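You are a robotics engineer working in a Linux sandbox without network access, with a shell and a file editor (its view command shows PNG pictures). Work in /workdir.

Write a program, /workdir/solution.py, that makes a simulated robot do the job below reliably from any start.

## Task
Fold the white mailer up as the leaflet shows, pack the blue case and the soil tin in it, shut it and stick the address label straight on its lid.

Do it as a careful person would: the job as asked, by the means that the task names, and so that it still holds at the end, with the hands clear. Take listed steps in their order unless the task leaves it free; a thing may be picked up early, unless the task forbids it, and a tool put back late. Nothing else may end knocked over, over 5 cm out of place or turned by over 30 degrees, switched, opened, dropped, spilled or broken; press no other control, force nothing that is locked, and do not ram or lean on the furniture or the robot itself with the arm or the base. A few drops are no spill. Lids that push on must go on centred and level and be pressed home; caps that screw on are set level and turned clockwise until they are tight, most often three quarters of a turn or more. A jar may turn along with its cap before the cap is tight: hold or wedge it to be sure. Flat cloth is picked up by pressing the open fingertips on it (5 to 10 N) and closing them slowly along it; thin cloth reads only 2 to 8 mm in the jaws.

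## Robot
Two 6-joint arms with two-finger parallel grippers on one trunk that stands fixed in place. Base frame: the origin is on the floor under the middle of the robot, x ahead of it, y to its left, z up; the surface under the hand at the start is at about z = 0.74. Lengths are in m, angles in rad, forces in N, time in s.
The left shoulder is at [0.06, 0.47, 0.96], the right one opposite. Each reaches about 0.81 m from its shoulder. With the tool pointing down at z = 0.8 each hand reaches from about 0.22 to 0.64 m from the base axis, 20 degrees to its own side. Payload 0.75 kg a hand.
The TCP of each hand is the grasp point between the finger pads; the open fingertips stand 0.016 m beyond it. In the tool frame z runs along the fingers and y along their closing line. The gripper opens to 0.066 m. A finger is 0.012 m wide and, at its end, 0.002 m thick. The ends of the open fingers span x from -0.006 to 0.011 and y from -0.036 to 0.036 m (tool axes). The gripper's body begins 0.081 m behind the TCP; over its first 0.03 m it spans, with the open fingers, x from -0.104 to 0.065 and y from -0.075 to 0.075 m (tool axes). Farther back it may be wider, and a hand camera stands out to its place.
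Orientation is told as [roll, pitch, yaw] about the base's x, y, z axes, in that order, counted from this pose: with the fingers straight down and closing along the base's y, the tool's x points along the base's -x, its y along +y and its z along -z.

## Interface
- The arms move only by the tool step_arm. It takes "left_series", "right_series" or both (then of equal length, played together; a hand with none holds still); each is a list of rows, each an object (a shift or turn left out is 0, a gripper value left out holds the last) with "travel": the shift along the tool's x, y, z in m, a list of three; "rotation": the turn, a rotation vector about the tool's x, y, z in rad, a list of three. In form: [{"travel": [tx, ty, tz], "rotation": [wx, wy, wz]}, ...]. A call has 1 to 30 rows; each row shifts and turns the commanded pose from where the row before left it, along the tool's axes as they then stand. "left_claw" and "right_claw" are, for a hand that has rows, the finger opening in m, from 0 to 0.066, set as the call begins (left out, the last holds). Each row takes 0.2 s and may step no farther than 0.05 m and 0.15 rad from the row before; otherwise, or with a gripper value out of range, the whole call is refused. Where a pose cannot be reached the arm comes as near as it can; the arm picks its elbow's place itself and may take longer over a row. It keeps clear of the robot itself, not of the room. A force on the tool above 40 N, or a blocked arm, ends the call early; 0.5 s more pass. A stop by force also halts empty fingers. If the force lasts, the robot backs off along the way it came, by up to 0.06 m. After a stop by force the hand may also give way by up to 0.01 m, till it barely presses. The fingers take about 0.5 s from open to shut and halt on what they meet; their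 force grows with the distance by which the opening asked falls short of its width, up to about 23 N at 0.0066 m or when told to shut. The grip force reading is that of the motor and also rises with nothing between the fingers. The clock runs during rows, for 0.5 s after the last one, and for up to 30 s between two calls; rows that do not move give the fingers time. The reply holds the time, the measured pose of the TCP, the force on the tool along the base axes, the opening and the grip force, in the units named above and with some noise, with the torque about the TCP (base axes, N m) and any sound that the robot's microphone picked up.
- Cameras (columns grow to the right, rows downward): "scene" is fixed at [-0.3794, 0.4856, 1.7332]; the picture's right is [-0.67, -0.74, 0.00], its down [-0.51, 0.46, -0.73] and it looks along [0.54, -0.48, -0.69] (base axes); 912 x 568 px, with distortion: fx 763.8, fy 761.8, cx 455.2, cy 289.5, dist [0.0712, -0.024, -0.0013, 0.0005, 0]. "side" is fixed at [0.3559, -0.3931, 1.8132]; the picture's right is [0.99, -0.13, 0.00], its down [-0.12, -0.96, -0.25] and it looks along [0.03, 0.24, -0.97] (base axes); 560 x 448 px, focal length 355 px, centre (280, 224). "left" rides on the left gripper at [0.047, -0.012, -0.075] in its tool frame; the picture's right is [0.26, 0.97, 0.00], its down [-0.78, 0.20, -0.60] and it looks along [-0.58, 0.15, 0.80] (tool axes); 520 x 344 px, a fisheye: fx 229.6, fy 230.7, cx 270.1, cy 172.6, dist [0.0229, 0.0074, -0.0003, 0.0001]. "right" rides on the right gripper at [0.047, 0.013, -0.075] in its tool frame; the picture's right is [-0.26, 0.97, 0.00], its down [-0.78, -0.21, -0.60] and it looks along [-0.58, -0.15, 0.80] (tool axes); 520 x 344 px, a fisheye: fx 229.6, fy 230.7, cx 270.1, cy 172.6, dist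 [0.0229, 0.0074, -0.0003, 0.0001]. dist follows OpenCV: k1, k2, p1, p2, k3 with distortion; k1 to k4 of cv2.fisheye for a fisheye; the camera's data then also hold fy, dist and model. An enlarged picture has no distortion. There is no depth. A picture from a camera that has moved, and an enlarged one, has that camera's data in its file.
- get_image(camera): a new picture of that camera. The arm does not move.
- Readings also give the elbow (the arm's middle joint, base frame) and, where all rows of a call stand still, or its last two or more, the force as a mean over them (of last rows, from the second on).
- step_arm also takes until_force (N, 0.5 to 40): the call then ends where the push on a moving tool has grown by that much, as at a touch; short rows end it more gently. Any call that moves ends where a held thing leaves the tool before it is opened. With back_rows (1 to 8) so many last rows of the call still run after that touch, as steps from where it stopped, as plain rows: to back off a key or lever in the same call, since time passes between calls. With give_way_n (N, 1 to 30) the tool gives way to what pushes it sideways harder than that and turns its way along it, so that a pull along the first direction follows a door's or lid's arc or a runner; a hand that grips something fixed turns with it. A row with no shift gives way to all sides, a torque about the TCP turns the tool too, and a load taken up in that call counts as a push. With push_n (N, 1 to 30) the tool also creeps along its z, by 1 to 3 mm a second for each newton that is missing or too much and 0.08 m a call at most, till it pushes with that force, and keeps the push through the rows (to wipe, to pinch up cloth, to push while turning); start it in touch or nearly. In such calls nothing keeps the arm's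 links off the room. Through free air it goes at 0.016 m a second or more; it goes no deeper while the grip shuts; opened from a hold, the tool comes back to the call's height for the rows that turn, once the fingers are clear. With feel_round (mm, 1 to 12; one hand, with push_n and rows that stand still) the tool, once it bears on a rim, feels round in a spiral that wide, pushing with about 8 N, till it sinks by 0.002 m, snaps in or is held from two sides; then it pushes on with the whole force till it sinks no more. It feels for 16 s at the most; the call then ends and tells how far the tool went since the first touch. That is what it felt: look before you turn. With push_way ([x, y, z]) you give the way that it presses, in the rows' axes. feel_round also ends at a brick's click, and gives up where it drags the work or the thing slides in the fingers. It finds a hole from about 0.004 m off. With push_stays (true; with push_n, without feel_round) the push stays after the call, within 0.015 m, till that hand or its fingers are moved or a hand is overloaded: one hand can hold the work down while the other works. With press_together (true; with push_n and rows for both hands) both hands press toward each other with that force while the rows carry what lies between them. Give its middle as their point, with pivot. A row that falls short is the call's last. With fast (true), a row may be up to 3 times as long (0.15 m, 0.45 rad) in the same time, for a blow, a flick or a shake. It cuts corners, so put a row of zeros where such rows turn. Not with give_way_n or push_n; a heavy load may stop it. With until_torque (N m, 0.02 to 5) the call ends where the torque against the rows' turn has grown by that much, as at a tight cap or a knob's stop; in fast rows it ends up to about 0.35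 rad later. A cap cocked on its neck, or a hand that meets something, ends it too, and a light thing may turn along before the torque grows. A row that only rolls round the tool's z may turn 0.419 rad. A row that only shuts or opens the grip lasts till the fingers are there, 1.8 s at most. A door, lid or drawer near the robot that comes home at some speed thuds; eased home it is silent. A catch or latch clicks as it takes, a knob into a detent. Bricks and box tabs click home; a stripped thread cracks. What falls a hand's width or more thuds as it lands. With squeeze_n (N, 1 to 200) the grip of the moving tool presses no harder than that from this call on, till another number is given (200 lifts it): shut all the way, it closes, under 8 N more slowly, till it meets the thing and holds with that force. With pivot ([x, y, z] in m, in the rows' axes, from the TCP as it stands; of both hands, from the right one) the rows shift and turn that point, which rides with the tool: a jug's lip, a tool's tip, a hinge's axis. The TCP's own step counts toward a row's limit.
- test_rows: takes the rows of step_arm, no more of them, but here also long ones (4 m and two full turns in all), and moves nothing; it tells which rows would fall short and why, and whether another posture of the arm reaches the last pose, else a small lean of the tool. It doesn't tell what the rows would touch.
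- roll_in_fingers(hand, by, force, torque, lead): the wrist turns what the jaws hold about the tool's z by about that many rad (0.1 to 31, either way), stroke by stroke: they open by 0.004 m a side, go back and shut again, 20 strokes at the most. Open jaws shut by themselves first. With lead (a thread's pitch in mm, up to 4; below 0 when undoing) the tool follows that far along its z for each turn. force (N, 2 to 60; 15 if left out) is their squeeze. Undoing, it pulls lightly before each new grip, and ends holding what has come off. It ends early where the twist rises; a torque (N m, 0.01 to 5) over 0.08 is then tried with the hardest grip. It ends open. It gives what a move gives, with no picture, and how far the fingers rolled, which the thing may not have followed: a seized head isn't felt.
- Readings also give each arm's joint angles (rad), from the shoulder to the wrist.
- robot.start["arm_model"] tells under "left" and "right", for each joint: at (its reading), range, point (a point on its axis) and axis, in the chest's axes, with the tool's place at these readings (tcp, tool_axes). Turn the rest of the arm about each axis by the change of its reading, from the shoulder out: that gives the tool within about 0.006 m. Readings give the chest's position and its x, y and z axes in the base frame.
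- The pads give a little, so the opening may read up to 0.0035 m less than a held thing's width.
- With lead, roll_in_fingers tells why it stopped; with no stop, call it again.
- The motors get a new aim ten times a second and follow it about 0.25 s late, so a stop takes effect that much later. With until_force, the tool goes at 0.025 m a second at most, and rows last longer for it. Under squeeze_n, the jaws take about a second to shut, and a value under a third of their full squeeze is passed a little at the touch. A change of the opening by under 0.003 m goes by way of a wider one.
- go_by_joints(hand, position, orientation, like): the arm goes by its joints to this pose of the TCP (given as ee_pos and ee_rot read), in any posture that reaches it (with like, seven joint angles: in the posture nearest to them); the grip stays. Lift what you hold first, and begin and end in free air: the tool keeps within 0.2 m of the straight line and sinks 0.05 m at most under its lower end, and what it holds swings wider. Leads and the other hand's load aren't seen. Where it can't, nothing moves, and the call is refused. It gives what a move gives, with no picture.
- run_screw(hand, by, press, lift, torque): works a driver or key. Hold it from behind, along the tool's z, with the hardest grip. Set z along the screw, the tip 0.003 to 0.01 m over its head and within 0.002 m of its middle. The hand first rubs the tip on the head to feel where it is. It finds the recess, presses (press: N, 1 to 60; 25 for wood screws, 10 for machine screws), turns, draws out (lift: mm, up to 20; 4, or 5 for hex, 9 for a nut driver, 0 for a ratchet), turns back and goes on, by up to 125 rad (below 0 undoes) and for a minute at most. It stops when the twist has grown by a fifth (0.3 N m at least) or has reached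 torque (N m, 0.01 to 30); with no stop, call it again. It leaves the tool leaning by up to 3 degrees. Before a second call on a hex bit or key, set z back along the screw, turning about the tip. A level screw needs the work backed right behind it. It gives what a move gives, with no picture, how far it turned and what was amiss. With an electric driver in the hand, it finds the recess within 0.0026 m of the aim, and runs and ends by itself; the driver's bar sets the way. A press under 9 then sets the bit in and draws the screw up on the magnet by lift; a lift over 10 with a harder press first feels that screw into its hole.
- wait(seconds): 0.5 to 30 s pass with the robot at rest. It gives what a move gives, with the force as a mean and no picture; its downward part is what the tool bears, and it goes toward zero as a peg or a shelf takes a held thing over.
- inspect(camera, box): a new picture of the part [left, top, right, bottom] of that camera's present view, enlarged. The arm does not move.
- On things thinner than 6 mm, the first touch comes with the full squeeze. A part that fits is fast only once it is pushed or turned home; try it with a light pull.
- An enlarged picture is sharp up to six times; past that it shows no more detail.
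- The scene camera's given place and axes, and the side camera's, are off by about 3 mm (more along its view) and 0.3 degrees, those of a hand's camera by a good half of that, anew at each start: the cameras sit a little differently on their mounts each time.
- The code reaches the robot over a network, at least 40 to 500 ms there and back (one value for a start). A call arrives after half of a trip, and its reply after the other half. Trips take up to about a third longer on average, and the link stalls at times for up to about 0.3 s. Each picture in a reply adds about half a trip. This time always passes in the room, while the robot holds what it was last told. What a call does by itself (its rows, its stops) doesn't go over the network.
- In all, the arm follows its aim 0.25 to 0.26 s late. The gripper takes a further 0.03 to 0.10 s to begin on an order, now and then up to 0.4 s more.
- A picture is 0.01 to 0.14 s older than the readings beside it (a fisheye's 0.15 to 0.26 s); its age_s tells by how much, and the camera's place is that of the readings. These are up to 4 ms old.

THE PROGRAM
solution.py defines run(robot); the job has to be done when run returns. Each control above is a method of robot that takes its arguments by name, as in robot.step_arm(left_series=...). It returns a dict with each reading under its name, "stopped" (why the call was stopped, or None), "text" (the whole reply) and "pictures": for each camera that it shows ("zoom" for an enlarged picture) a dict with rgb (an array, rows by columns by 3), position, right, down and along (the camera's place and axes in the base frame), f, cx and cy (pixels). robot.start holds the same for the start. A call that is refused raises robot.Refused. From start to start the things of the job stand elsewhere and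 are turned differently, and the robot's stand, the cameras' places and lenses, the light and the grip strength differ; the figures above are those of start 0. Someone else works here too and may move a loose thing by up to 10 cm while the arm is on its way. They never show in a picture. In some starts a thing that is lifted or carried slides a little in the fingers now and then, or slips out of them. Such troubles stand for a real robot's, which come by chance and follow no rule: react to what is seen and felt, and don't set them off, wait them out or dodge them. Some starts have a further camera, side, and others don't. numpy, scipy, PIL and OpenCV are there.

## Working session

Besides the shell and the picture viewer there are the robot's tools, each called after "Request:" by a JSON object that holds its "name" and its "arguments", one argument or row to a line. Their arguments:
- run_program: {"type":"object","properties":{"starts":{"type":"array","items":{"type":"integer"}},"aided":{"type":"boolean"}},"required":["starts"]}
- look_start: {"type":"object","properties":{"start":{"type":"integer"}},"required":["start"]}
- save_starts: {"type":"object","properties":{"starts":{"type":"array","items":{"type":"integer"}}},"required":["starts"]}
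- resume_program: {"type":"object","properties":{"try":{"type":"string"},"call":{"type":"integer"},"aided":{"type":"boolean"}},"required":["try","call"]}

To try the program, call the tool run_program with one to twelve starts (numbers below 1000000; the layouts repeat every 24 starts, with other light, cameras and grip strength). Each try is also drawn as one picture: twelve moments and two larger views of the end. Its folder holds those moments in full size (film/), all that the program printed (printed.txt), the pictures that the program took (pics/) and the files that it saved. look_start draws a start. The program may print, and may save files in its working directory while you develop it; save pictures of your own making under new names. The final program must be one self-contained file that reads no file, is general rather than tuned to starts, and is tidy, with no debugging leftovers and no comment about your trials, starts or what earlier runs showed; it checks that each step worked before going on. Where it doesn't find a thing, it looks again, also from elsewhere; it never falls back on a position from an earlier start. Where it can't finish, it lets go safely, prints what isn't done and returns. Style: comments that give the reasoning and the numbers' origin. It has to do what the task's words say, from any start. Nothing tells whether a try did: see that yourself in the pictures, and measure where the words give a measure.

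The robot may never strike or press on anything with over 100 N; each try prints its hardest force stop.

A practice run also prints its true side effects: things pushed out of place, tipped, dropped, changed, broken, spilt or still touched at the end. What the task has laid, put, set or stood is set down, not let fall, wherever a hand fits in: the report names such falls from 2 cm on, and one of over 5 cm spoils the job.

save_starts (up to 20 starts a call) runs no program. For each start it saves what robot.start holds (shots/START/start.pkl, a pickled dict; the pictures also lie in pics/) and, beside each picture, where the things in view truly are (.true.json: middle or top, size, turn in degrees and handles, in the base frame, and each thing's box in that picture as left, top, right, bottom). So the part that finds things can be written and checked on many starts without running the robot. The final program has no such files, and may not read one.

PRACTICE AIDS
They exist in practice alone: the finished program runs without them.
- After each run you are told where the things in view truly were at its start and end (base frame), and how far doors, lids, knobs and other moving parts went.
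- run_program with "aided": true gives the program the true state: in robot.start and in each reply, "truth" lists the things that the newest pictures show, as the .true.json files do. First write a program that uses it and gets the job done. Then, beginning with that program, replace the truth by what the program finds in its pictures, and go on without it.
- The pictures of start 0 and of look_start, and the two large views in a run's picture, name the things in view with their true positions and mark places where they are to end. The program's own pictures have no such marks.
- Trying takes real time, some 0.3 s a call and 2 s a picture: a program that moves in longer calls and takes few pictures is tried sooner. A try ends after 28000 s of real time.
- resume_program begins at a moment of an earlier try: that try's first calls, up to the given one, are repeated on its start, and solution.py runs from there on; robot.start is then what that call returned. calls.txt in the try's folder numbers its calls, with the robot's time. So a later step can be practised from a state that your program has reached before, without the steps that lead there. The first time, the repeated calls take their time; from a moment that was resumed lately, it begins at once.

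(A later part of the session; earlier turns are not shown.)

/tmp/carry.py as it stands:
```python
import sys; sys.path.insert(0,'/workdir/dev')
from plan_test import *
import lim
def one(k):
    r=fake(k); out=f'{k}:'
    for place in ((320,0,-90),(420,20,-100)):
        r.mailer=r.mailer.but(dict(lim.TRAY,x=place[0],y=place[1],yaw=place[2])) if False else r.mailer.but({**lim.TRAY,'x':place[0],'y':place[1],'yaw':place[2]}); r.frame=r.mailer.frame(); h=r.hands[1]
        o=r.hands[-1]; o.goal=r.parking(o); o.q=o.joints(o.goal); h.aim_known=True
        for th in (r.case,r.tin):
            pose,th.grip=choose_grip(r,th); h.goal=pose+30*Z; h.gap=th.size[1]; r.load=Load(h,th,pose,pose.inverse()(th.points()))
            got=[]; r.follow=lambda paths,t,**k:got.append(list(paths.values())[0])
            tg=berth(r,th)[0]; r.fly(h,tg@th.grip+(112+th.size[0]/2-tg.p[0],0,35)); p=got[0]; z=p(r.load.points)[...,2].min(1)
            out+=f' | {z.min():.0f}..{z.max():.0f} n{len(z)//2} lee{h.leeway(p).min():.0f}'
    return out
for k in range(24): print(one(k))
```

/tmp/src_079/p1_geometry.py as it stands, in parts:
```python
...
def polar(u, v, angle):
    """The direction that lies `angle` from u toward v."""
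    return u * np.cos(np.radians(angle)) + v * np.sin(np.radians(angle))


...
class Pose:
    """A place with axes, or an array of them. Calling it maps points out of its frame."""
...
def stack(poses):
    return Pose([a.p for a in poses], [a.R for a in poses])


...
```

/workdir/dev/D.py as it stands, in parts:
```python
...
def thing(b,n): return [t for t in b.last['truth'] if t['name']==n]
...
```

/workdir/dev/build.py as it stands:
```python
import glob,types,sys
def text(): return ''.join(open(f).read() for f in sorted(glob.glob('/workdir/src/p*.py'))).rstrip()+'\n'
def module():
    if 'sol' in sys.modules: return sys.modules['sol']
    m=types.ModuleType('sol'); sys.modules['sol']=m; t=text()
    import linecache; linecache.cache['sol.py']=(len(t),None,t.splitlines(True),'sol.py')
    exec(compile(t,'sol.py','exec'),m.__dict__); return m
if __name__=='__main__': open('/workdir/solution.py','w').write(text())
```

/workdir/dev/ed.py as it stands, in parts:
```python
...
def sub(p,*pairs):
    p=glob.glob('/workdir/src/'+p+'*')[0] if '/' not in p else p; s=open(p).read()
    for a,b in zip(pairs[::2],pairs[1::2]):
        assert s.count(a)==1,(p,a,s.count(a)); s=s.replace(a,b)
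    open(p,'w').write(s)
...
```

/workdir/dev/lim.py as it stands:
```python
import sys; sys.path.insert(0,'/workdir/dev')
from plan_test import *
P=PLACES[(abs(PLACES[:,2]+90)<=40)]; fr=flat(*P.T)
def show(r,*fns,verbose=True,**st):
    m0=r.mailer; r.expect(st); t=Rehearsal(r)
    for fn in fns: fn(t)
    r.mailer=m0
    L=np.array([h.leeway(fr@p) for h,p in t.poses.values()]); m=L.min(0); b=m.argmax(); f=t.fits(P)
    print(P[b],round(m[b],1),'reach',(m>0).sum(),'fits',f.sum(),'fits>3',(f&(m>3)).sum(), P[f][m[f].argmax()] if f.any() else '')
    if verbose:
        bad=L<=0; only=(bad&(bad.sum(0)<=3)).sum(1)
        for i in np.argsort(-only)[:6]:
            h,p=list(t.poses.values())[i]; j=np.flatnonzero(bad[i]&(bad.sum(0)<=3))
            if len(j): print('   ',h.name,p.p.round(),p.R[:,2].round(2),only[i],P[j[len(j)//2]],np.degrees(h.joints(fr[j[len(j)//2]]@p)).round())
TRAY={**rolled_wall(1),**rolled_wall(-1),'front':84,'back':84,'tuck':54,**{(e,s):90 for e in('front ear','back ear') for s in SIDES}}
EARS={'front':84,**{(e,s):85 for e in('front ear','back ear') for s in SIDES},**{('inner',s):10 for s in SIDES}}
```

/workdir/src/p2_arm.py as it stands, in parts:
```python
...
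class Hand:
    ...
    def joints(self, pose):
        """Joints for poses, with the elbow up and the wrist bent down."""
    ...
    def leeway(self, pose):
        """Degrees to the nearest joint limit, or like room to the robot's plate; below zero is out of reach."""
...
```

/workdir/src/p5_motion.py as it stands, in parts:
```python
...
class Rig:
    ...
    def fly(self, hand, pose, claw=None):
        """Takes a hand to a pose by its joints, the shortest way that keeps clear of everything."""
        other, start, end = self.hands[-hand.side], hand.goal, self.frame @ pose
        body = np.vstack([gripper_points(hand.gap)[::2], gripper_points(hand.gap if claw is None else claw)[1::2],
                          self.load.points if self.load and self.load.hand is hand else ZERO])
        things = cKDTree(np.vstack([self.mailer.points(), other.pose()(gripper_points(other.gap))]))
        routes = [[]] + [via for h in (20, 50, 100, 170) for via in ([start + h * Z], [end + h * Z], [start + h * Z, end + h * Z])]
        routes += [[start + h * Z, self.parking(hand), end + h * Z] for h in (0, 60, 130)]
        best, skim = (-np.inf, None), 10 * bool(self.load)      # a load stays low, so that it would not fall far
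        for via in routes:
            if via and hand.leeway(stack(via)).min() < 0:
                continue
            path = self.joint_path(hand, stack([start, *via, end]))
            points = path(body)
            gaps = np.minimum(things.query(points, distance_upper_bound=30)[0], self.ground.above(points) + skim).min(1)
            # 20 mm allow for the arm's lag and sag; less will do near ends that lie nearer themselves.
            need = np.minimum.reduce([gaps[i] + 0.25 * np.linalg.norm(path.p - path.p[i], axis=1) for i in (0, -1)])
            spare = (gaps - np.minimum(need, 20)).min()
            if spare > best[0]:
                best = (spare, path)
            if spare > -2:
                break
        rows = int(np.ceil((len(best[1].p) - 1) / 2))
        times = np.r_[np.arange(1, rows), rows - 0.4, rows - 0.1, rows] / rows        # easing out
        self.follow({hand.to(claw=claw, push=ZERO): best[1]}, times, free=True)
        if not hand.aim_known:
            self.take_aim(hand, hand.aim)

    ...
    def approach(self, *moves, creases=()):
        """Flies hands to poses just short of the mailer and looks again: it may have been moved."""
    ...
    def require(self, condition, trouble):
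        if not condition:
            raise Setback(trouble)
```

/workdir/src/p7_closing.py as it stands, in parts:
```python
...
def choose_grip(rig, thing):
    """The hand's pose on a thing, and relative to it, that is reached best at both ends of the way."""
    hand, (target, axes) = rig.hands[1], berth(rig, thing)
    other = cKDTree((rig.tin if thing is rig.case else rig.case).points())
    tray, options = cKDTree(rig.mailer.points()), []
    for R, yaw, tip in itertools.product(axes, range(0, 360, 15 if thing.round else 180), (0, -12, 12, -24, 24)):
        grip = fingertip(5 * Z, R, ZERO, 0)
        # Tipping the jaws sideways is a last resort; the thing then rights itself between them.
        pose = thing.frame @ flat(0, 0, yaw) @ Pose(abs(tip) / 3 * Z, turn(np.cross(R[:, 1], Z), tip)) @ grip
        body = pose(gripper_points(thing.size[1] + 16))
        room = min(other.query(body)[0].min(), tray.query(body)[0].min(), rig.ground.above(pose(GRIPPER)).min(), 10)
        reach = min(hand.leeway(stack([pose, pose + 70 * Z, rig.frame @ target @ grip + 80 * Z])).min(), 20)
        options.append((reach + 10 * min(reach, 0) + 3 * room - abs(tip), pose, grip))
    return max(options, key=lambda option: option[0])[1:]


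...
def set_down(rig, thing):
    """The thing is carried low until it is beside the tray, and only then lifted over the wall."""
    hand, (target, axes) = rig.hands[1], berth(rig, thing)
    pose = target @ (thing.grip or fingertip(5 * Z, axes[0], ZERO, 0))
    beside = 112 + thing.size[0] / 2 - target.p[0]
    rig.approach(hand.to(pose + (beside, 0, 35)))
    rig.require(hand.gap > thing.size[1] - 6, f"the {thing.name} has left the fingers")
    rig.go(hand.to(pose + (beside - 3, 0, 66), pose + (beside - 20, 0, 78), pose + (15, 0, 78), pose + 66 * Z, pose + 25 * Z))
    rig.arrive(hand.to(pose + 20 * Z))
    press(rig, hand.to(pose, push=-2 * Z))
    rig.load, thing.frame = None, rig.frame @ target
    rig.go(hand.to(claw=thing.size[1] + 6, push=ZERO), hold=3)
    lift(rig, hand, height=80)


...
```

```bash
cd /workdir; cat src/p6_folding.py; cat dev/hook.py dev/mock.py dev/plan_test.py
```

```text
# ---------------------------------------------------------------------------------------------
# Folding the tray. Places are in the mailer's frame and follow from the blank's outline.
# ---------------------------------------------------------------------------------------------

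# A flap that lies on the table: the place on its crease where it is worked, the way and the
# distance to its edge, the side for the gripper's bulky mount, and the way the hand may slant.
Flap = namedtuple("Flap", "name hinge out length bulk aside")
FRONT = {s: Flap("front", np.array([42 * s, -59, 1.5]), -Y, 58.3, s * X, s * X) for s in SIDES}
BACK_EAR = {s: Flap(("back ear", s), np.array([90 * s, 82, 1.5]), s * X, 56.3, Y, -Y) for s in SIDES}
INNER = {s: Flap(("inner", s), np.array([158 * s, 0, 1.5]), s * X, 58.0, Y, -Y) for s in SIDES}


def lean(side, out=0, forward=0, closing=X, bulk=-Y):
    """Tool axes for fingers that point down, with the hand leaning out to its side and forward."""
    return turn(X, forward) @ turn(Y, side * out) @ tool(-Z, closing, bulk)


def on(rig, panel, point, angles=None):
    """A panel's frame at a point of it, as it stands or with some creases at other angles."""
    return rig.mailer.but(angles or {}).folds()[panel] @ Pose(point)


def hover(move, height=70):
    return move.hand.to(move.poses[0] + height * Z, claw=move.claw)


def press(rig, *moves):
    """Down onto the card: quickly to 8 mm over it, then gently until the hands push as told."""
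    rig.go(*[hover(move, 8) for move in moves])
    rig.go(*moves, step=4, hold=1)
    # Where the card lies lower than reckoned, a hand has spent some of its push on the way there.
    sunk = {move.hand: rig.goal(move.hand).p[2] - rig.where(move.hand).p[2] for move in moves if move.push}
    if max(sunk.values(), default=0) > 1.5:
        rig.go(*[hand.to(rig.goal(hand) + -depth * Z) for hand, depth in sunk.items() if depth > 0], hold=1)


def lift(rig, *hands, height=75):
    rig.go(*[hand.to(rig.goal(hand) + 10 * Z, rig.goal(hand) + height * Z, push=ZERO) for hand in hands])


def grasp(rig, *moves):
    """Along the fingers onto the card, and shut."""
    rig.arrive(*[move.hand.to(*move.poses) for move in moves], step=18, within=3)
    rig.go(*[move.hand.to(claw=0) for move in moves], hold=3, squeeze=200)
    # The pads give, so 3 mm of card read about 1.8 mm and empty jaws 0.
    rig.require(all(move.hand.gap > 0.8 for move in moves), "the fingers missed the card")


def holding(rig, side, x, y, gap, force=12):
    """A crease is stronger than the blank is heavy, so the idle hand pins the floor to the table."""
    R = lean(side, 27, closing=Y, bulk=side * X)
    return rig.hands[side].to(fingertip((x, y, CARD), R, ZERO, gap), claw=gap, push=-force * Z)


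def across(flap, tilt, slant):
    """Tool axes with the jaws across a flap, leaning toward its edge and, off the mount, along it."""
    return turn(np.cross(Z, flap.out), tilt) @ turn(np.cross(Z, flap.aside), slant) @ tool(-Z, flap.out, flap.bulk)


def prise(rig, side, flap, slant=0, pinch=6.5):
    """Lifts a flap's edge off the table, where no finger gets under it.

    One fingertip presses just inside the crease. The other pinches the 3 mm edge against it, and
    the hand tips over the pressing one. A tilt of 2.8 degrees over the 68 mm between the tips lets
    the second just touch the table; further tries vary it. A stiffer crease needs a harder `pinch`.
    The first tip then has to press harder still, or it slides, and that bends the wrist back a
    little. The flap comes to rest about 10 mm up.
    """
    hand = rig.hands[side]
    tilt = 2.8 + 0.09 * (pinch - 6.5) + (0, 0.5, -0.5, 0.2, -0.9, 0.9)[rig.attempt % 6]
    pinch += min(rig.attempt, 2) / 2
    heel = flap.hinge + (flap.length - 63) * flap.out + 1.5 * Z

    def at(gap, raised=0):
        return fingertip(heel, across(flap, tilt - raised, slant * raised / 36), -flap.out, gap)

    pressing = partial(hand.to, push=-min(3.5 + 1.15 * pinch, 16.5) * Z, contact=at(62).inverse()(heel))
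    rig.approach(hand.to(at(66) + 40 * Z, claw=66))
    rig.go(hand.to(at(66) + 4 * Z), step=12)
    rig.go(pressing(at(66)), step=2, hold=1)
    rig.go(pressing(at(57), claw=40), step=2, hold=4, squeeze=pinch)
    rig.go(pressing(*[at(57, raised) for raised in sweep(0, 36, 6)]))
    caught = hand.gap > 46
    rig.go(hand.to(at(57, 36) + 3 * Z, claw=min(hand.gap + 8, 66), push=ZERO), hold=1, squeeze=200)
    rig.go(hand.to(at(57, 36).back(25) + 13 * Z, at(66) + 55 * Z), step=15)
    rig.require(caught, "the edge slipped from the fingertip")
    rig.expect({flap.name: 10})


def fold_over(rig, flap, holder, most, dwell, slant=0, last_tilt=25, stiffness=0):
    """Gets a fingertip under a prised flap and sweeps it over to the angle `most`.

    `stiffness` is the crease's, in N mm per degree of its elastic bend. The soft arms are told the
    force that this gives, and the holder most of its counterpart, so that the blank stays put.
    """
    hand, radius = rig.hands[-holder.hand.side], flap.length - 13

    def at(angle, gap, beyond=0):
        # Up to 60 degrees the tip keeps 9 mm inside the flap's edge and 11 mm under it.
        place = flap.length * polar(flap.out, Z, angle) + (beyond - 9) * flap.out - 11 * Z
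        place = flap.hinge + (place if angle <= 60 else radius * polar(flap.out, Z, angle) + beyond * flap.out)
        tilt = np.interp(angle, (90, most), (10, last_tilt))
        return fingertip(np.maximum(place, (-np.inf, -np.inf, 1.5)), across(flap, tilt, slant), flap.out, gap)

    def push(poses, angle, gap, share=1, **options):
        force = share * stiffness * (9 + 0.42 * angle) / radius * polar(Z, -flap.out, angle)
        rig.go(hand.to(*poses, claw=gap, push=force), holder.hand.to(push=holder.push - 0.6 * force * (1, 1, 0)),
               ramp=True, **options)

    first = np.clip(rig.mailer[flap.name], 10, 80)
    rig.approach(hover(holder), hand.to(at(first, 50, 16) + 60 * Z, claw=50))
    press(rig, holder)
    press(rig, hand.to(at(first, 50, 16)))
    if first < 50:
        push([at(a, 50) for a in (first, *sweep(first, 50, 10))], 50, 50, step=9)
    push([at(a, 50) for a in sweep(max(first, 50), 90, 10)], 90, 50, step=9)
    # Past upright the jaws narrow, to keep the leading finger off the floor.
    push([at(a, 26) for a in (95, *sweep(95, 125, 12))], 125, 26, step=12)
    push([at(a, 26) for a in sweep(125, most, 10)], most, 26, step=10, hold=2)
    if dwell:
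        rig.wait(dwell)
    push([at(a, 26) for a in sweep(most, 75, 15)], 75, 26, share=0, step=18)
    rig.expect({flap.name: 84})
    rig.go(hand.to(at(75, 26, 12) + 40 * Z))
    lift(rig, holder.hand)


def fold_back_ear(rig, s):
    holder = rig.hands[-s].to(Pose((-72 * s, 20, 3.5), lean(-s, 22, bulk=Y)), claw=0, push=-9 * Z)
    fold_over(rig, BACK_EAR[s], holder, most=165, dwell=0)


def fold_front(rig, s):
    """The ears' roots meet the floor at 144 degrees; a long dwell makes up for the smaller bend."""
    fold_over(rig, FRONT[s], holding(rig, -s, -40 * s, 16, 10, 18), most=138, dwell=15, slant=12, last_tilt=14, stiffness=4.9)


def fold_front_ear(rig, s):
    """A push would only tip the standing wall, so the ear is gripped from above and twisted in."""
    hand, holder, first = rig.hands[s], holding(rig, -s, -25 * s, 50, 30), rig.mailer["front ear", s]

    def at(angle):
        return about(np.array([90 * s, -62, 0]), Z, s * angle) @ Pose((132 * s, -62, 36), tool(-Z, Y, s * X))

    rig.approach(hover(holder), hand.to(at(first) + 50 * Z, claw=30))
    press(rig, holder)
    grasp(rig, hand.to(at(first)))
    rig.go(hand.to(*[at(a) for a in sweep(first, 150, 7.5)]), swing=8, hold=15)
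    rig.go(hand.to(*[at(a) for a in sweep(150, 88, 7.8)]), swing=8)
    rig.go(hand.to(claw=20), hold=1)
    rig.expect({("front ear", s): 85})
    lift(rig, hand, height=55)
    lift(rig, holder.hand, height=100)


def raise_back(rig, s):
    """A hand cranks the back wall up by the ear on its side, and keeps hold of it.

    This wall carries the lid and cannot be overfolded, so it has to be held until the first side
    wall locks it. Up to 45 degrees the hand turns with the wall. Then it would meet the robot, so
    the grip is eased and the ear pivots between the pads.
    """
    hand, ear = rig.hands[s], ("back ear", s)
    holder = rig.hands[-s].to(Pose((-32 * s, 0, 3.5), lean(-s, 17, 10)), claw=0, push=-17 * Z)

    def at(angle):
        forward = np.interp(angle, (0, 45, 88), (-8, 37, 25))
        return (on(rig, ear, (127.5 * s, 97.5, 1.5), {"back": angle, ear: 83})
                @ Pose(R=turn(Y, 90 * s) @ lean(s, 0, forward - angle)))

    def crank(start, end, force):
        force = force * polar(Z, -Y, end + 45)
        rig.go(hand.to(*[at(a) for a in sweep(start, end, 8)], push=force),
               holder.hand.to(push=holder.push - 0.7 * force * Y), step=6, ramp=True)

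    angle = np.clip(rig.mailer["back"], 0, 60)
    rig.approach(hover(holder, 85), hand.to(at(angle).back(50), claw=36))
    press(rig, holder)
    grasp(rig, hand.to(at(angle)))
    # The crease's 350 N mm act on a lever of 54 mm; while the grip is rigid, it bears a third of them.
    for end, force in ((12, 4.4), (45, 4.4), (66, 6.5), (85, 5.5)):
        if end == 66:
            rig.go(hand.to(claw=0), squeeze=11, hold=2)
        if end > angle:
            crank(angle, end, force)
            angle = end
    rig.expect({"back": 84, ear: 84})
    for _ in range(4):
        rig.look("back")
        if abs(rig.mailer["back"] - 83) < 3:
            break
        angle += np.clip(83 - rig.mailer["back"], -8, 8)
        rig.go(hand.to(at(angle)), step=4, hold=1)
    rig.require(74 < rig.mailer["back"] < 94, "the back wall did not come up")
    # The hand stays where it truly is, or it would drag the mailer off when the other lets go.
    rig.go(hand.to(Pose(rig.where(hand).p, rig.goal(hand).R), claw=0), squeeze=200, hold=2)
    start = rig.goal(holder.hand)
    rig.go(holder.hand.to(start + 10 * Z, start + (-12 * s, -5, 66), start + (-130 * s, -15, 80), push=ZERO),
           hand.to(push=-6 * Z), ramp=True)
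    # Turned in a little, the ear no longer pivots.
    rig.go(hand.to(about(np.array([90 * s, 59, 0]), Z, -12 * s) @ rig.goal(hand)), hold=2)
    rig.expect({ear: 95})
    # Below 83 degrees the far ear blocks the side wall; past 88 the inner wall jams on the back wall.
    for _ in range(4):
        rig.look("back")
        if abs(rig.mailer["back"] - 85.5) < 1.8:
            break
        tip_back(rig, hand, np.clip(85.5 - rig.mailer["back"], -6, 6))


def tip_back(rig, hand, by):
    """The hand that holds the back wall turns it about its crease."""
    rig.go(hand.to(*[about(59 * Y, X, a) @ rig.goal(hand) for a in sweep(0, by, 6)]), step=6, hold=1)
    rig.expect({"back": rig.mailer["back"] + by})


def roll(rig, s):
    """Rolls a side wall up, over the ears and down again, until its two tabs click into the floor.

    A first sweep with the outer fingertip bends the creases. In a second, the inner one draws the
    wall's edge down while the outer finger backs the wall, and the jaws squeeze it upright low
    down, where they have the most leverage. The other hand holds the tray.
    """
    hand, other, clicks = rig.hands[s], rig.hands[-s], rig.clicks
    holding_down = rig.frame.R.T @ other.push

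    def at(x, z, out, toward=0, gap=0, y=-18):
        return fingertip((s * x, y, z), lean(s, out, max(5, 14 + y / 2)), toward * s * X, gap)

    def outer(gap, out, *places, push=None):
        return hand.to(*[at(x, z, out, 1, gap) for x, z in places], claw=gap, push=push)

    def inner(gap, out, *places):
        return hand.to(*[at(x, z, out, -1, gap) for x, z in places], claw=gap)

    def first_sweep():
        rig.approach(outer(50, 10, (223, 80)))
        press(rig, outer(50, 10, (223, 1.5)))
        # The wall's edge clings to the finger, which carries it round the lowest crease.
        rig.go(outer(50, 10, (209, 2), (202, 23), (191, 50), (172, 74), (148, 92), (120, 103)), step=11)
        rig.go(outer(60, 20, (104, 94), (93, 83)), step=8)
        # Of the two creases at the top, the one that prising has softened would take all of the
        # bend. A push 15 mm above it has half as much leverage again on the other.
        for places, inward, down in (([(82, 80)], 5, 0), ([(75, 76), (70, 68)], 2, 3)):
            rig.go(outer(60, 20, *places, push=(-inward * s, 0, -down)), other.to(push=holding_down + 0.8 * inward * s * X),
                   step=4, hold=2, ramp=True)
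        rig.go(outer(60, 20, (80, 95), (115, 135), (215, 140), push=ZERO), other.to(push=holding_down))
        rig.expect(side_wall(s, 48, 24, 13))
        rig.look(hands=[hand])          # the tray has given way by some mm

    def second_sweep():
        rig.go(inner(66, 20, (165, 125), (158, 68)))
        rig.go(inner(66, 20, (125, 75), (95, 81), (72, 81), (64, 72)), step=11)
        # Again the push stays near the top, to bend the first crease there past square. Otherwise
        # it springs back so hard that it holds the tabs out of their slots.
        for gap, out, x, z in ((52, 18, 61, 59), (41, 14, 63, 48), (35, 10, 66, 39)):
            rig.go(inner(gap, out, (x, z)), step=6)

    def gather():
        """A wall that has sprung open again is only pushed back upright."""
        rig.approach(outer(66, 20, (160, 100)))
        rig.go(outer(66, 20, (160, 45)))
        rig.go(outer(66, 20, (100, 45)), step=10)
        for gap, out, x, z in ((58, 18, 46, 60), (52, 12, 48, 46), (44, 5, 55, 33)):
            rig.go(inner(gap, out, (x, z)), step=7)

    def tuck_in():
        for gap, out, x, z in ((36, 3, 62, 24), (32, 0, 65, 12)):
            rig.go(inner(gap, out, (x, z)), step=7)
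        rig.go(hand.to(at(88, 13, 0), claw=0), step=3, hold=2, squeeze=200)
        rig.expect({**rolled_wall(s), ("front ear", s): 90, ("back ear", s): 90, "front": 84})
        # Under a lighter squeeze the fingers wipe the inner wall down, so that the tabs catch in the slots.
        rig.go(hand.to(claw=0), squeeze=16, hold=1)
        rig.go(hand.to(at(89, 7, 0), push=-20 * Z), step=1, hold=2, ramp=True)
        rig.go(hand.to(at(89, 9, 0), claw=26, push=ZERO), hold=3, squeeze=200)
        rig.go(hand.to(at(89.5, 72, 0)), step=25)
        # A press on the wall's top drives them home.
        for y, force in ((-18, 11), (15, 14), (-31, 14)):
            rig.go(hand.to(at(88, 70, 0, y=y), claw=3), hold=1)
            rig.go(hand.to(at(88, 60, 0, y=y), push=-force * Z), step=3, hold=2)
            rig.go(hand.to(at(88, 75, 0, y=y), push=ZERO))
            if rig.clicks >= clicks + 2:
                break

    for _ in range(3):
        try:
            if rig.mailer["outer", s] < 25:
                first_sweep()
            (second_sweep if rig.mailer["inner", s] < 42 else gather)()
            tuck_in()
        except Setback:
            # The other hand keeps its hold meanwhile.
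            rig.go(hand.to(rig.goal(hand) + 5 * Z, claw=66, push=ZERO), other.to(push=holding_down), hold=2, squeeze=200)
< truncated lines 296-299 >
...150), lean(s, 15, 5, Y, -s * X)))
        rig.look(("outer", s), ("inner", s), hands=[hand])
        if s not in open_sides(rig):
            return
        rig.fly(hand, at(200, 140, 20))
    raise Setback("the side wall's tabs do not catch")


def side_grip(rig, s, forward=5):
    """Where a hand grips a rolled side wall to hold the tray."""
    return rig.hands[s].to(Pose((89.5 * s, -18, 38), lean(s, 0, forward)), claw=28)


def hold_side(rig, move):
    grasp(rig, move)
    rig.go(move.hand.to(push=-8 * Z), hold=1)


def let_go(rig, hand, gap=28, back=50):
    rig.go(hand.to(claw=gap, push=ZERO), hold=2, squeeze=200)
    rig.go(hand.to(rig.goal(hand).back(back)), step=20)


def open_sides(rig):
    return [s for s in SIDES if rig.mailer["outer", s] < 82]


def roll_first(rig, s):
    s = next((side for side in SIDES if rig.mailer["outer", side] > 25), s)     # a wall once begun is in the way
    raise_back(rig, -s)
    try:
        roll(rig, s)
    except Setback:
        tip_back(rig, rig.hands[-s], -36)       # let go upright, it would fling the tray over
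        raise
    let_go(rig, rig.hands[-s], back=60)
    rig.expect({"back": 84, ("back ear", -s): 86})


def roll_second(rig):
    s = open_sides(rig)[0]
    holder = side_grip(rig, -s)
    rig.approach(hover(holder, 45))
    hold_side(rig, holder)
    roll(rig, s)
    let_go(rig, holder.hand)
"""dev only: runs src with logging, checkpoints and optional truth correction"""
import sys,pickle,time,glob,traceback,os; sys.path.insert(0,'/workdir/dev')
import build; S=build.module()
import numpy as np, cv2
np.set_printoptions(suppress=True,precision=1,linewidth=200)
NAMES={'back wall':'back','front wall':'front','lid':'lid','tuck flap':'tuck','lid tuck flap':'tuck'}
for w,s in (('right',1),('left',-1)):
    for a,b in (('outer wall','outer'),('wall top','rim'),('inner wall','inner'),('back ear','back ear'),('front ear','front ear'),('lid wing','wing')): NAMES[f'{w} {a}']=(b,s)
def short(k): return {'back':'BW','front':'FW','lid':'L','tuck':'T'}.get(k,k) if isinstance(k,str) else 'rl'[k[1]<0]+{'outer':'O','rim':'R','inner':'I','back ear':'BE','front ear':'FE','wing':'W'}[k[0]]
def getstate(v):
    d={k:getattr(v,k) for k in('camera','shake','lens','told','q') if hasattr(v,k)}; d['png']=cv2.imencode('.png',v.rgb,[cv2.IMWRITE_PNG_COMPRESSION,1])[1]; return d
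def setstate(v,d):
    S.View.__init__(v,dict(position=[0,0,0],right=S.X,down=S.Y,along=S.Z,rgb=cv2.imdecode(d.pop('png'),1)),S.Camera()); v.__dict__.update(d)
S.View.__getstate__=getstate; S.View.__setstate__=setstate
S.Rig.__getstate__=lambda r:{k:v for k,v in r.__dict__.items() if k!='robot'}
def I(v): return ' '.join(str(int(round(x))) for x in v)
class Spy:
    def __init__(s,robot,n=0):
        s.r=robot; s.start=robot.start; s.Refused=robot.Refused; s.n=n; s.T={}; s.things={}; s.rig=None; s.t=robot.start.get('t',0); s.f=open('trace.txt','w'); s.shown={}; s.take(robot.start); s.views=[]; s.pics=0
    def take(s,r):
        for t in r.get('truth',[]):
            n=t['name']
            if 'now' in t and n.startswith('white mailer '): s.T[NAMES.get(n[13:],n)]=(t['now'],s.n)
            s.things[n]=dict(t,n=s.n)
    def place(s):
        T=s.things; m=T.get('white mailer')
        if not m: return None
        P=[(0,0)];W=[m['centre'][:2]]
        for n,p in(('left outer wall',(-93,0)),('right outer wall',(93,0)),('front wall',(0,-59)),('back wall',(0,59))):
            t=T.get('white mailer '+n)
            if t and t['n']==m['n']: P.append(p);W.append(t['pivot'][:2])
        P=np.array(P)@[1,1j];W=np.array(W)@[1e3,1e3j]
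        e=((W-W.mean())*np.conj(P-P.mean())).sum()+4000*np.exp(1j*np.radians(m['yaw']));e/=abs(e);o=W.mean()-e*P.mean()
        return np.array([o.real,o.imag,np.degrees(np.angle(e))])
    def log(s,x,show=False):
        s.f.write(x+'\n'); s.f.flush()
        if show: print(x)
    def __getattr__(s,name):
        fn=getattr(s.r,name)
        def call(**k):
            where=[f'{f.name}:{f.lineno}' for f in traceback.extract_stack() if f.filename=='sol.py' and f.name not in('run','work','play','follow','go','<lambda>','<listcomp>','<genexpr>','picture','zoom')]
            try: r=fn(**k)
            except s.Refused as e: s.log(f'-- REFUSED {name} {where} {e}',True); raise
            s.n+=1; s.take(r); s.t=r.get('t',s.t)
            if name in('get_image','inspect'): s.pics+=1; s.log(f'{s.n} {name} {k["camera"]}'); return r
            o=f'{s.n} t{s.t:.0f} '+'>'.join(where[-3:]); g=s.rig
            if g:
                for h in g.hands.values():
                    if h.name+'_series' in k or k.get('hand')==h.name or np.abs(h.push).sum():
                        h.read(r); p=g.where(h).p; o+=f' |{h.name[0]} {I(p)} e {I(p-g.goal(h).p)} F {I(g.frame.R.T@r[h.name+"_wrist_force"])} g{h.gap:.1f}'
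            p=s.place(); o+=' ||'
            if p is not None and (np.abs(p-s.shown.get('p',0))>(1.5,1.5,.8)).any(): s.shown['p']=p; o+=f' box {I(p)}'
            if p is not None and s.things['white mailer']['tilt']: o+=f' tilt{s.things["white mailer"]["tilt"]}'
            for c,(v,n) in s.T.items():
                if abs(v-s.shown.get(c,0))>1.5: s.shown[c]=v; o+=f' {short(c)}={v:.0f}'
            s.log(o)
            for l in r['text'].split('\n'):
                if l and not l.startswith(('t:','left_','right_','chest','left joints','right joints','stops so far')): s.log('   >> '+l[:200])
            return r
        return call
class Done(Exception): pass
def run(robot,trust=False,tries=3,upto=None,resume=None,start=None,until=1e9,before=None,n0=None):
    open('sol.py','w').write(build.text()); spy=Spy(robot,n0 or (resume[1] if resume else 0)); count={}
    R=S.Rig; init,look,picture,zoom,find,room,fit,backoff=R.__init__,R.look,R.picture,R.zoom,S.find,S.make_room,S.fit,S.back_off
    def _init(r,robot): init(r,robot); spy.rig=r
    def keep(f):
        def g(r,*a):
            v=f(r,*a)
            if v: v.n=spy.n; spy.views.append(v)
            return v
        return g
    def dump(kind,**k): pickle.dump(dict(k,views=spy.views,T=spy.T,place=spy.place(),things=spy.things,n=spy.n),open(f'{kind}{spy.n}.pkl','wb'))
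    def _look(r,*creases,**k):
        spy.views=[]; prior=r.mailer; t0=time.process_time(); err=None
        sure=False
        try: sure=look(r,*creases,**k)
        except S.Setback as e: err=e
        dump('look',prior=prior,creases=creases,got=r.mailer,hands=[h.name for h in k.get('hands',())])
        p=spy.place(); o=f'   LOOK {I(S.place_of(r))}'+(' FAILED' if err else '' if sure else ' unsure'); fix={}
        if p is not None:
            if not hasattr(r,'gauge'): r.gauge=np.clip(S.wrap(S.place_of(r)-p,np.array([1e4,1e4,360])),-12,12); o+=f' GAUGE {r.gauge}'
            p=p+r.gauge; d=S.wrap(S.place_of(r)-p,np.array([1e4,1e4,360])); o+=f' err {d}'
            if err or (np.abs(d)>(9,9,3)).any(): fix.update(zip(('x','y','yaw'),p))
        for c in creases:
            o+=f' {short(c)}={r.mailer[c]:.0f}'
            if c in spy.T:
                v,n=spy.T[c]; o+=f'({v:.0f}{"?" if n<spy.n-3 else ""})'
                if abs(v-r.mailer[c])>5 and n>=spy.n-(12 if err else 4): fix[c]=v
        a,b=S.agreement(spy.views,r.mailer); o+=f' agree {a:.0f}/{b} cpu {time.process_time()-t0:.1f}'
        spy.log(o+(' WRONG' if fix else ''),bool(fix))
        if trust: r.expect(fix); r.frame=r.mailer.frame()
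        elif err: raise err
        return sure
    def _find(r,thing,*a,**k):
        spy.views=[]; prior=thing.frame; err=None
        try: find(r,thing,*a,**k)
        except S.Setback as e: err=e
        dump('find',prior=prior,thing=thing,mailer=r.mailer); t=spy.things.get(thing.name); o=f'   FIND {thing.name} {thing.frame.p}'+(' FAILED' if err else ''); bad=err
        if t:
            c=1e3*np.array(t['centre'])-S.TABLE-thing.size[2]/2*S.Z+getattr(r,'gauge',S.ZERO)*(1,1,0); d=thing.frame.p-c; o+=f' err {d} yaw {S.wrap(np.degrees(np.arctan2(thing.frame.R[1,0],thing.frame.R[0,0]))-t["yaw"],180):.0f}'; bad=err or np.abs(d).max()>9
            if trust and bad: thing.frame=S.flat(c[0],c[1],t['yaw'])+min((0,3,8,75),key=lambda z:abs(z-c[2]))*S.Z; err=None
        spy.log(o,bool(bad))
        if err: raise err
    def _fit(views,shape,*a,**k):
        out=fit(views,shape,*a,**k)
        if k.get('calibrate'): spy.log('   CAL '+' '.join(f'{h.name} {np.degrees(h.offset)}' for h in spy.rig.hands.values()))
        return out
    def ck(r): pickle.dump((r,spy.T,spy.things),open(f'ck{spy.n}.pkl','wb'))
    def _room(r,steps):
        n=steps[0].name; count[n]=count.get(n,0)+1; ck(r)
        spy.log(f'== {spy.n} t{spy.t:.0f} {n}'+(f' #{count[n]}' if count[n]>1 else ''),count[n]>1)
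        if count[n]>(max(tries,4) if n.startswith('lift') else tries) or n==upto or spy.t>until: raise Done(n)
        n0=spy.n; t0=time.process_time(); way=room(r,steps)
        if spy.n>n0: ck(r); spy.log(f'== {spy.n} t{spy.t:.0f} slid to {I(S.place_of(r))} cpu {time.process_time()-t0:.0f}')
        spy.log(f'   way {steps[0].ways.index(way)}'); return way
    def _back(r,e): spy.log(f'   SETBACK {e}'); backoff(r,e)
    R.__init__,R.look,R.picture,R.zoom,S.find,S.make_room,S.fit,S.back_off=_init,_look,keep(picture),keep(zoom),_find,_room,_fit,_back
    try:
        if resume:
            d=resume[0] if '_' in resume[0] else resume[0]+'_*'
            r,spy.T,spy.things=pickle.load(open(glob.glob(f'/workdir/runs/{d}/ck{resume[1]}.pkl')[0],'rb')); r.robot=spy; spy.rig=r
            if before: before(r)
            def fake(x,robot): x.__dict__.update(r.__dict__); spy.rig=x
            R.__init__=fake; S.survey=lambda r:None
        S.run(spy)
    except Done as e: print('HALT at',e)
    except Exception: spy.log(traceback.format_exc()[-1500:],True)
    spy.log(f'END calls {spy.n} t {spy.t:.0f} pics {spy.pics} '+' '.join(f'{short(c)}={v:.0f}' for c,(v,n) in spy.T.items() if abs(v)>2),True)
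"""kinematic dry run: python errors, times and clearances"""
import sys; sys.path.insert(0,'/workdir/dev')
from plan_test import *
import traceback
k=int(sys.argv[1]); r=fake(k); st=r.robot.start
class M:
    class Refused(Exception): pass
    start=st; t=0; n=0; pics=0; worst={}
    P={h.name:h.told@Pose(-TIP) for h in r.hands.values()}; G=dict(left=66,right=66)
    def reply(s):
        s.n+=1; o=dict(stopped=None,text='')
        for h,p in s.P.items(): o.update({h+'_ee_pos':(p.p+TABLE)/1e3,h+'_ee_rot':Rotation.from_matrix(p.R@DOWN).as_euler('xyz'),h+'_finger_gap':s.G[h]/1e3,h+'_joint angles':[0]*7})
        return o
    def wait(s,seconds): s.t+=seconds+.3; return s.reply()
    def go_by_joints(s,hand,position,orientation,like): s.t+=2; s.P[hand]=Pose(1e3*np.array(position)-TABLE,Rotation.from_euler('xyz',orientation).as_matrix()@DOWN); return s.reply()
    def step_arm(s,**k):
        n=len(k.get('left_series') or k['right_series']); s.t+=.2*n+.9
        where='>'.join(f'{f.name}:{f.lineno}' for f in traceback.extract_stack() if f.filename=='sol.py' and f.name not in('run','work','play','follow','go','<lambda>'))
        for i in range(n):
            for h in s.P:
                if h+'_series' in k:
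                    row=k[h+'_series'][i]; assert np.linalg.norm(row['travel'])<.05 and np.linalg.norm(row['rotation'])<.15,where
                    s.P[h]=s.P[h]@Pose(1e3*np.array(row['travel']),rotation(row['rotation'])); s.G[h]=1e3*k.get(h+'_claw',s.G[h]/1e3)
            C={h:(s.P[h]@Pose(TIP))(gripper_points(s.G[h])) for h in s.P}; nb=len(GRIPPER); m=cKDTree(r.mailer.points())
            d=dict(hands=cKDTree(C['left']).query(C['right'],distance_upper_bound=30)[0].min())
            for h in C:
                if h+'_series' in k:
                    d[h+' body-card']=m.query(C[h][-nb:],distance_upper_bound=30)[0].min(); d[h+' body-ground']=r.ground.above(C[h][-nb:]).min()+6
                    if 'fly' in where: d[h+' fly']=min(m.query(C[h],distance_upper_bound=30)[0].min(),r.ground.above(C[h]).min()+6)
            for a,v in d.items():
                if v<12: s.worst[where,a]=min(v,s.worst.get((where,a),99))
        return s.reply()
m=r.robot=M()
for h in r.hands.values(): h.lag[:]=0; h.lag_doubt[:]=0
Hand.learn=lambda h:None; S.STIFFNESS=S.STIFFNESS*1e3
def look(x,*c,hands=()): m.pics+=1+len(hands); x.frame=x.mailer.frame(); return True
def fnd(x,t,hands=()): m.pics+=3
Rig.look=look; Rig.require=lambda *a:None; S.find=fnd; Rig.zoom=lambda *a:None
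def cl(x): x.label.placed=True
S.check_labelled=cl
room=S.make_room
def mr(x,steps):
    print(f'{m.n} t{m.t:.0f} pics {m.pics} {steps[0].name}',place_of(x))
    for (w,a),v in m.worst.items(): print('      ',w,a,round(v))
    m.worst.clear(); return room(x,steps)
S.make_room=mr
for h in r.hands.values(): r.park(h)
S.work(r,S.steps_of_job())
for h in r.hands.values(): r.park(h)
print(m.n,m.t,m.pics,m.worst)
import sys; sys.path.insert(0,'/workdir/dev')
from env import *
def truth(k): return {t['name']:t for f in glob.glob(f'/workdir/shots/{k}/pics/*.true.json') for t in (lambda j: j if isinstance(j,list) else j.get('things',j))(json.load(open(f)))}
def fake(k):
    class R: start=pickle.load(open(f'/workdir/shots/{k}/start.pkl','rb'))
    r=Rig(R); T=truth(k)
    fr=lambda n:flat(*(1e3*np.array(T[n]['centre'][:2])),T[n]['yaw'])
    m=T['white mailer']; r.mailer=r.mailer.but(dict(x=1e3*m['centre'][0],y=1e3*m['centre'][1],yaw=m['yaw'])); r.frame=r.mailer.frame()
    r.case.frame=fr('blue case')+8*Z; r.tin.frame=fr('soil tin')+8*Z; r.label.frame=fr('address label')+75*Z
    g=r.ground; g.carve(list(r.wide.values()),r.mailer,r.case,r.label); seen=g.heights.copy()
    b=fr('blue case').inverse()(g.cells); f=fr('address label').inverse()(g.cells)
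    H=np.where((abs(b[:,0])<76)&(abs(b[:,1]+39)<86),26,0)+np.where((abs(f[:,0])<60)&(abs(f[:,1]-41)<60),75,0)
    H=np.where((g.cells[:,0]>620)&(cv2.erode(seen,np.ones((5,5))).ravel()>100)&(H==0),330,H); g.settle(H.astype(float)); g.seen=seen
    return r
if __name__=='__main__':
    steps=steps_of_job()
    for k in map(int,sys.argv[1:]):
        r=fake(k); out=[f'{k}: {place_of(r).astype(int)}']; t0=time.time()
        def sl(r,moves,end): r.expect(dict(zip(('x','y','yaw'),end))); out.append(f'>{np.rint(end).astype(int)}'+('!' if sl.P[:,np.abs(shift_to(r,PLACES)).sum(1).argmin()].min()>30 else ''))
        def ct(t,P): sl.P=P; C=costs_to(t,P); c=C[np.abs(shift_to(r,PLACES)).sum(1).argmin()]; out.append(f'|{i}'+(f' COST{c:.0f}' if c>60 else '')); return C
        S.slide=sl; S.costs_to=ct; Rig.withdraw=lambda r:None
        for i,s in enumerate(steps):
            try: way=make_room(r,steps[i:])
            except (Stuck,Setback) as e: out.append(f'STUCK {i} {e};'); way=s.ways[0]
            if s.ways.index(way): out.append(f'w{i}')
            t=Rehearsal(r); way(t); r.expect({k:v for k,v in t.mailer.state.items() if k not in('x','y','yaw')})
        print(' '.join(' '.join(out).split()).replace('[ ','['),f'{time.time()-t0:.0f}s',flush=True)
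```

```bash
cd /workdir; cat dev/ed.py; cat > /tmp/e1.py <<'EOF'
import sys; sys.path.insert(0,'/workdir/dev')
from ed import *
sub('p5','''        best, skim = (-np.inf, None), 10 * bool(self.load)      # a load stays low, so that it would not fall far
''','''        best, skim = (-np.inf, None), 0
        if self.load:       # a load goes round things rather than over them, so that it would not fall far
            ring = [end + radius * polar(X, Y, angle) for radius in (60, 120, 180) for angle in range(0, 360, 30)]
            ring.sort(key=lambda via: np.linalg.norm(via.p - start.p) + np.linalg.norm(via.p - end.p))
            routes[1:1], skim = [[Pose(via.p, R)] for via in ring for R in (end.R, start.R)], 10
''')
sub('p7','''        reach = min(hand.leeway(stack([pose, pose + 70 * Z, rig.frame @ target @ grip + 80 * Z])).min(), 20)
        options.append((reach + 10 * min(reach, 0) + 3 * room - abs(tip), pose, grip))''','''        way = stack([pose, pose + 70 * Z, rig.frame @ target @ grip + 80 * Z])
        reach, roll = min(hand.leeway(way).min(), 20), np.ptp(hand.joints(way)[:, 5])
        options.append((reach + 10 * min(reach, 0) + 3 * room - abs(tip) - 4 * roll, pose, grip))''')
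sub('p7','''    beside = 112 + thing.size[0] / 2 - target.p[0]
    rig.approach(hand.to(pose + (beside, 0, 35)))
    rig.require(hand.gap > thing.size[1] - 6, f"the {thing.name} has left the fingers")
    rig.go(hand.to(pose + (beside - 3, 0, 66), pose + (beside - 20, 0, 78), pose + (15, 0, 78), pose + 66 * Z, pose + 25 * Z))
''','''    beside = pose + ((112 + thing.size[0] / 2, -18, CARD) - target.p)
    rig.approach(hand.to(beside + 35 * Z))
    rig.require(hand.gap > thing.size[1] - 6, f"the {thing.name} has left the fingers")
    rig.go(hand.to(beside + (-3, 0, 66), beside + (-20, 0, 78), pose + (15, 0, 78), pose + 66 * Z, pose + 25 * Z))
''')
EOF
python /tmp/e1.py; sed -i 's/tg@th.grip+(112+th.size\[0\]\/2-tg.p\[0\],0,35)/tg@th.grip+(112+th.size[0]\/2-tg.p[0],-18-tg.p[1],35)/' /tmp/carry.py; time python /tmp/carry.py; nproc
```

```text
import glob
def sub(p,*pairs):
    p=glob.glob('/workdir/src/'+p+'*')[0] if '/' not in p else p; s=open(p).read()
    for a,b in zip(pairs[::2],pairs[1::2]):
        assert s.count(a)==1,(p,a,s.count(a)); s=s.replace(a,b)
    open(p,'w').write(s)
def cut(p,a,b,new):
    "replace from the start of a up to the start of b (None: the end)"
    p=glob.glob('/workdir/src/'+p+'*')[0]; s=open(p).read(); assert s.count(a)==1,(a,s.count(a)); i=s.index(a); j=len(s) if b is None else s.index(b,i+1)
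    open(p,'w').write(s[:i]+new+s[j:])
0: | 38..38 n10 lee19 | 38..38 n9 lee-2 | 38..39 n11 lee18 | 38..38 n9 lee15
1: | 38..41 n12 lee15 | 38..39 n11 lee-2 | 38..39 n11 lee21 | 38..38 n10 lee15
2: | 38..38 n15 lee24 | 38..38 n12 lee-2 | 38..38 n12 lee20 | 38..39 n11 lee15
3: | 35..39 n24 lee21 | 38..40 n13 lee-2 | 17..38 n25 lee22 | 38..40 n12 lee15
4: | 34..38 n14 lee18 | 38..42 n15 lee-2 | 37..38 n10 lee21 | 38..40 n12 lee15
5: | 38..38 n11 lee23 | 38..38 n12 lee-2 | 38..38 n8 lee22 | 38..39 n11 lee15
6: | 35..38 n18 lee24 | 38..39 n12 lee-2 | 20..38 n23 lee20 | 38..38 n10 lee15
7: | 34..39 n17 lee15 | 38..38 n9 lee-2 | 34..38 n22 lee15 | 38..39 n9 lee15
8: | 37..38 n10 lee24 | 38..39 n14 lee-2 | 34..38 n10 lee22 | 38..38 n13 lee15
9: | 38..38 n13 lee24 | 38..38 n11 lee-2 | 38..38 n11 lee20 | 38..39 n11 lee15
10: | 38..40 n10 lee16 | 38..221 n23 lee-12 | 38..39 n8 lee15 | 38..39 n12 lee15
11: | 38..39 n11 lee24 | 38..39 n11 lee-2 | 38..38 n9 lee22 | 38..38 n7 lee15
12: | 35..38 n10 lee16 | 38..38 n10 lee-2 | 33..38 n13 lee15 | 38..38 n10 lee15
13: | 38..38 n9 lee18 | 38..40 n13 lee-2 | 38..38 n5 lee15 | 38..208 n49 lee15
14: | 37..38 n14 lee24 | 38..39 n12 lee-2 | 36..38 n14 lee28 | 38..39 n9 lee15
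15: | 38..42 n15 lee5 | 38..40 n11 lee-2 | 36..40 n28 lee8 | 37..38 n10 lee15
16: | 38..38 n6 lee21 | 38..38 n9 lee-2 | 38..39 n6 lee21 | 38..39 n8 lee15
17: | 38..39 n14 lee24 | 38..38 n12 lee-2 | 37..38 n11 lee22 | 38..38 n11 lee15
18: | 38..42 n15 lee6 | 38..39 n13 lee-2 | 38..40 n13 lee6 | 38..38 n12 lee15
19: | 37..38 n17 lee24 | 38..40 n12 lee-2 | 24..38 n21 lee19 | 38..38 n11 lee15
20: | 38..40 n9 lee16 | 37..38 n8 lee-2 | 34..38 n8 lee15 | 38..39 n8 lee15
21: | 35..42 n22 lee1 | 38..38 n9 lee-2 | 35..42 n24 lee11 | 38..40 n9 lee15
22: | 35..38 n19 lee24 | 38..214 n21 lee-2 | 23..38 n20 lee22 | 38..208 n19 lee15
23: | 38..38 n9 lee20 | 38..38 n8 lee-2 | 38..39 n10 lee19 | 38..38 n8 lee15
2
real	1m13.312s
user	1m13.133s
sys	0m0.304s
```

```bash
cd /workdir; (timeout 500 python dev/mock.py 3 > /tmp/m3.txt 2>&1 &) ; timeout 500 python dev/mock.py 14 > /tmp/m14.txt 2>&1; sleep 5; cat /tmp/m14.txt | cut -c1-170; tail -32 /tmp/m3.txt | cut -c1-170
```

```text
4 t10 pics 0 lift the right back ear [324.   5. -89.]
13 t29 pics 3 lift the right side wall [324.   5. -89.]
22 t46 pics 6 fold the right back ear [324.   5. -89.]
38 t77 pics 10 lift the left back ear [324.   5. -89.]
47 t96 pics 13 lift the left side wall [324.   5. -89.]
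56 t113 pics 16 fold the left back ear [324.   5. -89.]
72 t143 pics 20 lift the front wall [324.   5. -89.]
89 t180 pics 27 fold the front wall [380. -20. -90.]
107 t233 pics 31 fold the left front ear [380. -20. -90.]
122 t266 pics 35 fold the right front ear [380. -20. -90.]
137 t301 pics 39 roll one side wall [380. -20. -90.]
187 t402 pics 51 roll the other side wall [380. -20. -90.]
       roll_first:1358>raise_back:1230 hands 11
       roll_first:1360>roll:1321>second_sweep:1289 left body-card 4
       roll_first:1360>roll:1322>tuck_in:1301 left body-card 1
       roll_first:1360>roll:1322>tuck_in:1302 left body-card 1
235 t492 pics 64 pack the case [390.  20. -90.]
       roll_second:1373>roll:1321>second_sweep:1289 right body-card 4
       roll_second:1373>roll:1322>tuck_in:1301 right body-card 1
       roll_second:1373>roll:1322>tuck_in:1302 right body-card 1
252 t529 pics 73 pack the tin [390.  20. -90.]
       set_down:1464>press:1061 right body-card 12
       set_down:1464>press:1062 right body-card 11
       set_down:1466 right body-card 11
       set_down:1467>lift:1070 right body-card 12
269 t568 pics 82 crease the tuck flap [390.  20. -90.]
285 t604 pics 86 crease the wings and the lid [390.  20. -90.]
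       crease_tuck:1489 right body-card 7
       crease_tuck:1490 right body-card 8
323 t697 pics 90 shut the lid [390.  20. -90.]
337 t732 pics 94 square the walls [390.  20. -90.]
       shut:1596 left body-card 9
346 t753 pics 98 stick the label on [390.  20. -90.]
365 t796 pics 105 wipe the label down [390.  20. -90.]
       fetch_label:1640>arrive:902 left body-ground 11
404 878.0000000000009 109 {}
38 t78 pics 10 lift the left back ear [341. -35. -88.]
56 t117 pics 17 lift the left side wall [360.  20. -80.]
65 t134 pics 20 fold the left back ear [360.  20. -80.]
81 t168 pics 24 lift the front wall [360.  20. -80.]
90 t188 pics 27 fold the front wall [360.  20. -80.]
116 t259 pics 35 fold the left front ear [400.  20. -90.]
131 t292 pics 39 fold the right front ear [400.  20. -90.]
146 t327 pics 43 roll one side wall [400.  20. -90.]
197 t430 pics 55 roll the other side wall [400.  20. -90.]
       roll_first:1358>raise_back:1230 hands 11
       roll_first:1360>roll:1321>second_sweep:1289 right body-card 4
       roll_first:1360>roll:1322>tuck_in:1301 right body-card 1
       roll_first:1360>roll:1322>tuck_in:1302 right body-card 1
244 t517 pics 68 pack the case [420. -10. -80.]
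       roll_second:1373>roll:1321>second_sweep:1289 left body-card 4
       roll_second:1373>roll:1322>tuck_in:1301 left body-card 1
       roll_second:1373>roll:1322>tuck_in:1302 left body-card 1
262 t561 pics 77 pack the tin [420. -10. -80.]
       set_down:1464>press:1061 right body-card 12
       set_down:1464>press:1062 right body-card 11
       set_down:1466 right body-card 11
       set_down:1467>lift:1070 right body-card 12
279 t600 pics 86 crease the tuck flap [420. -10. -80.]
295 t639 pics 90 crease the wings and the lid [420. -10. -80.]
       crease_tuck:1489 right body-card 7
       crease_tuck:1490 right body-card 8
333 t732 pics 94 shut the lid [420. -10. -80.]
347 t768 pics 98 square the walls [420. -10. -80.]
       shut:1596 left body-card 9
356 t793 pics 102 stick the label on [420. -10. -80.]
375 t844 pics 109 wipe the label down [420. -10. -80.]
424 943.0000000000011 119 {}
```

```bash
cd /workdir; cat > solution.py <<'EOF'
import sys; sys.path.insert(0,'/workdir/dev'); import hook
def run(robot): hook.run(robot,trust=False,tries=3,until=1350)
EOF
```

```text
(no output)
```

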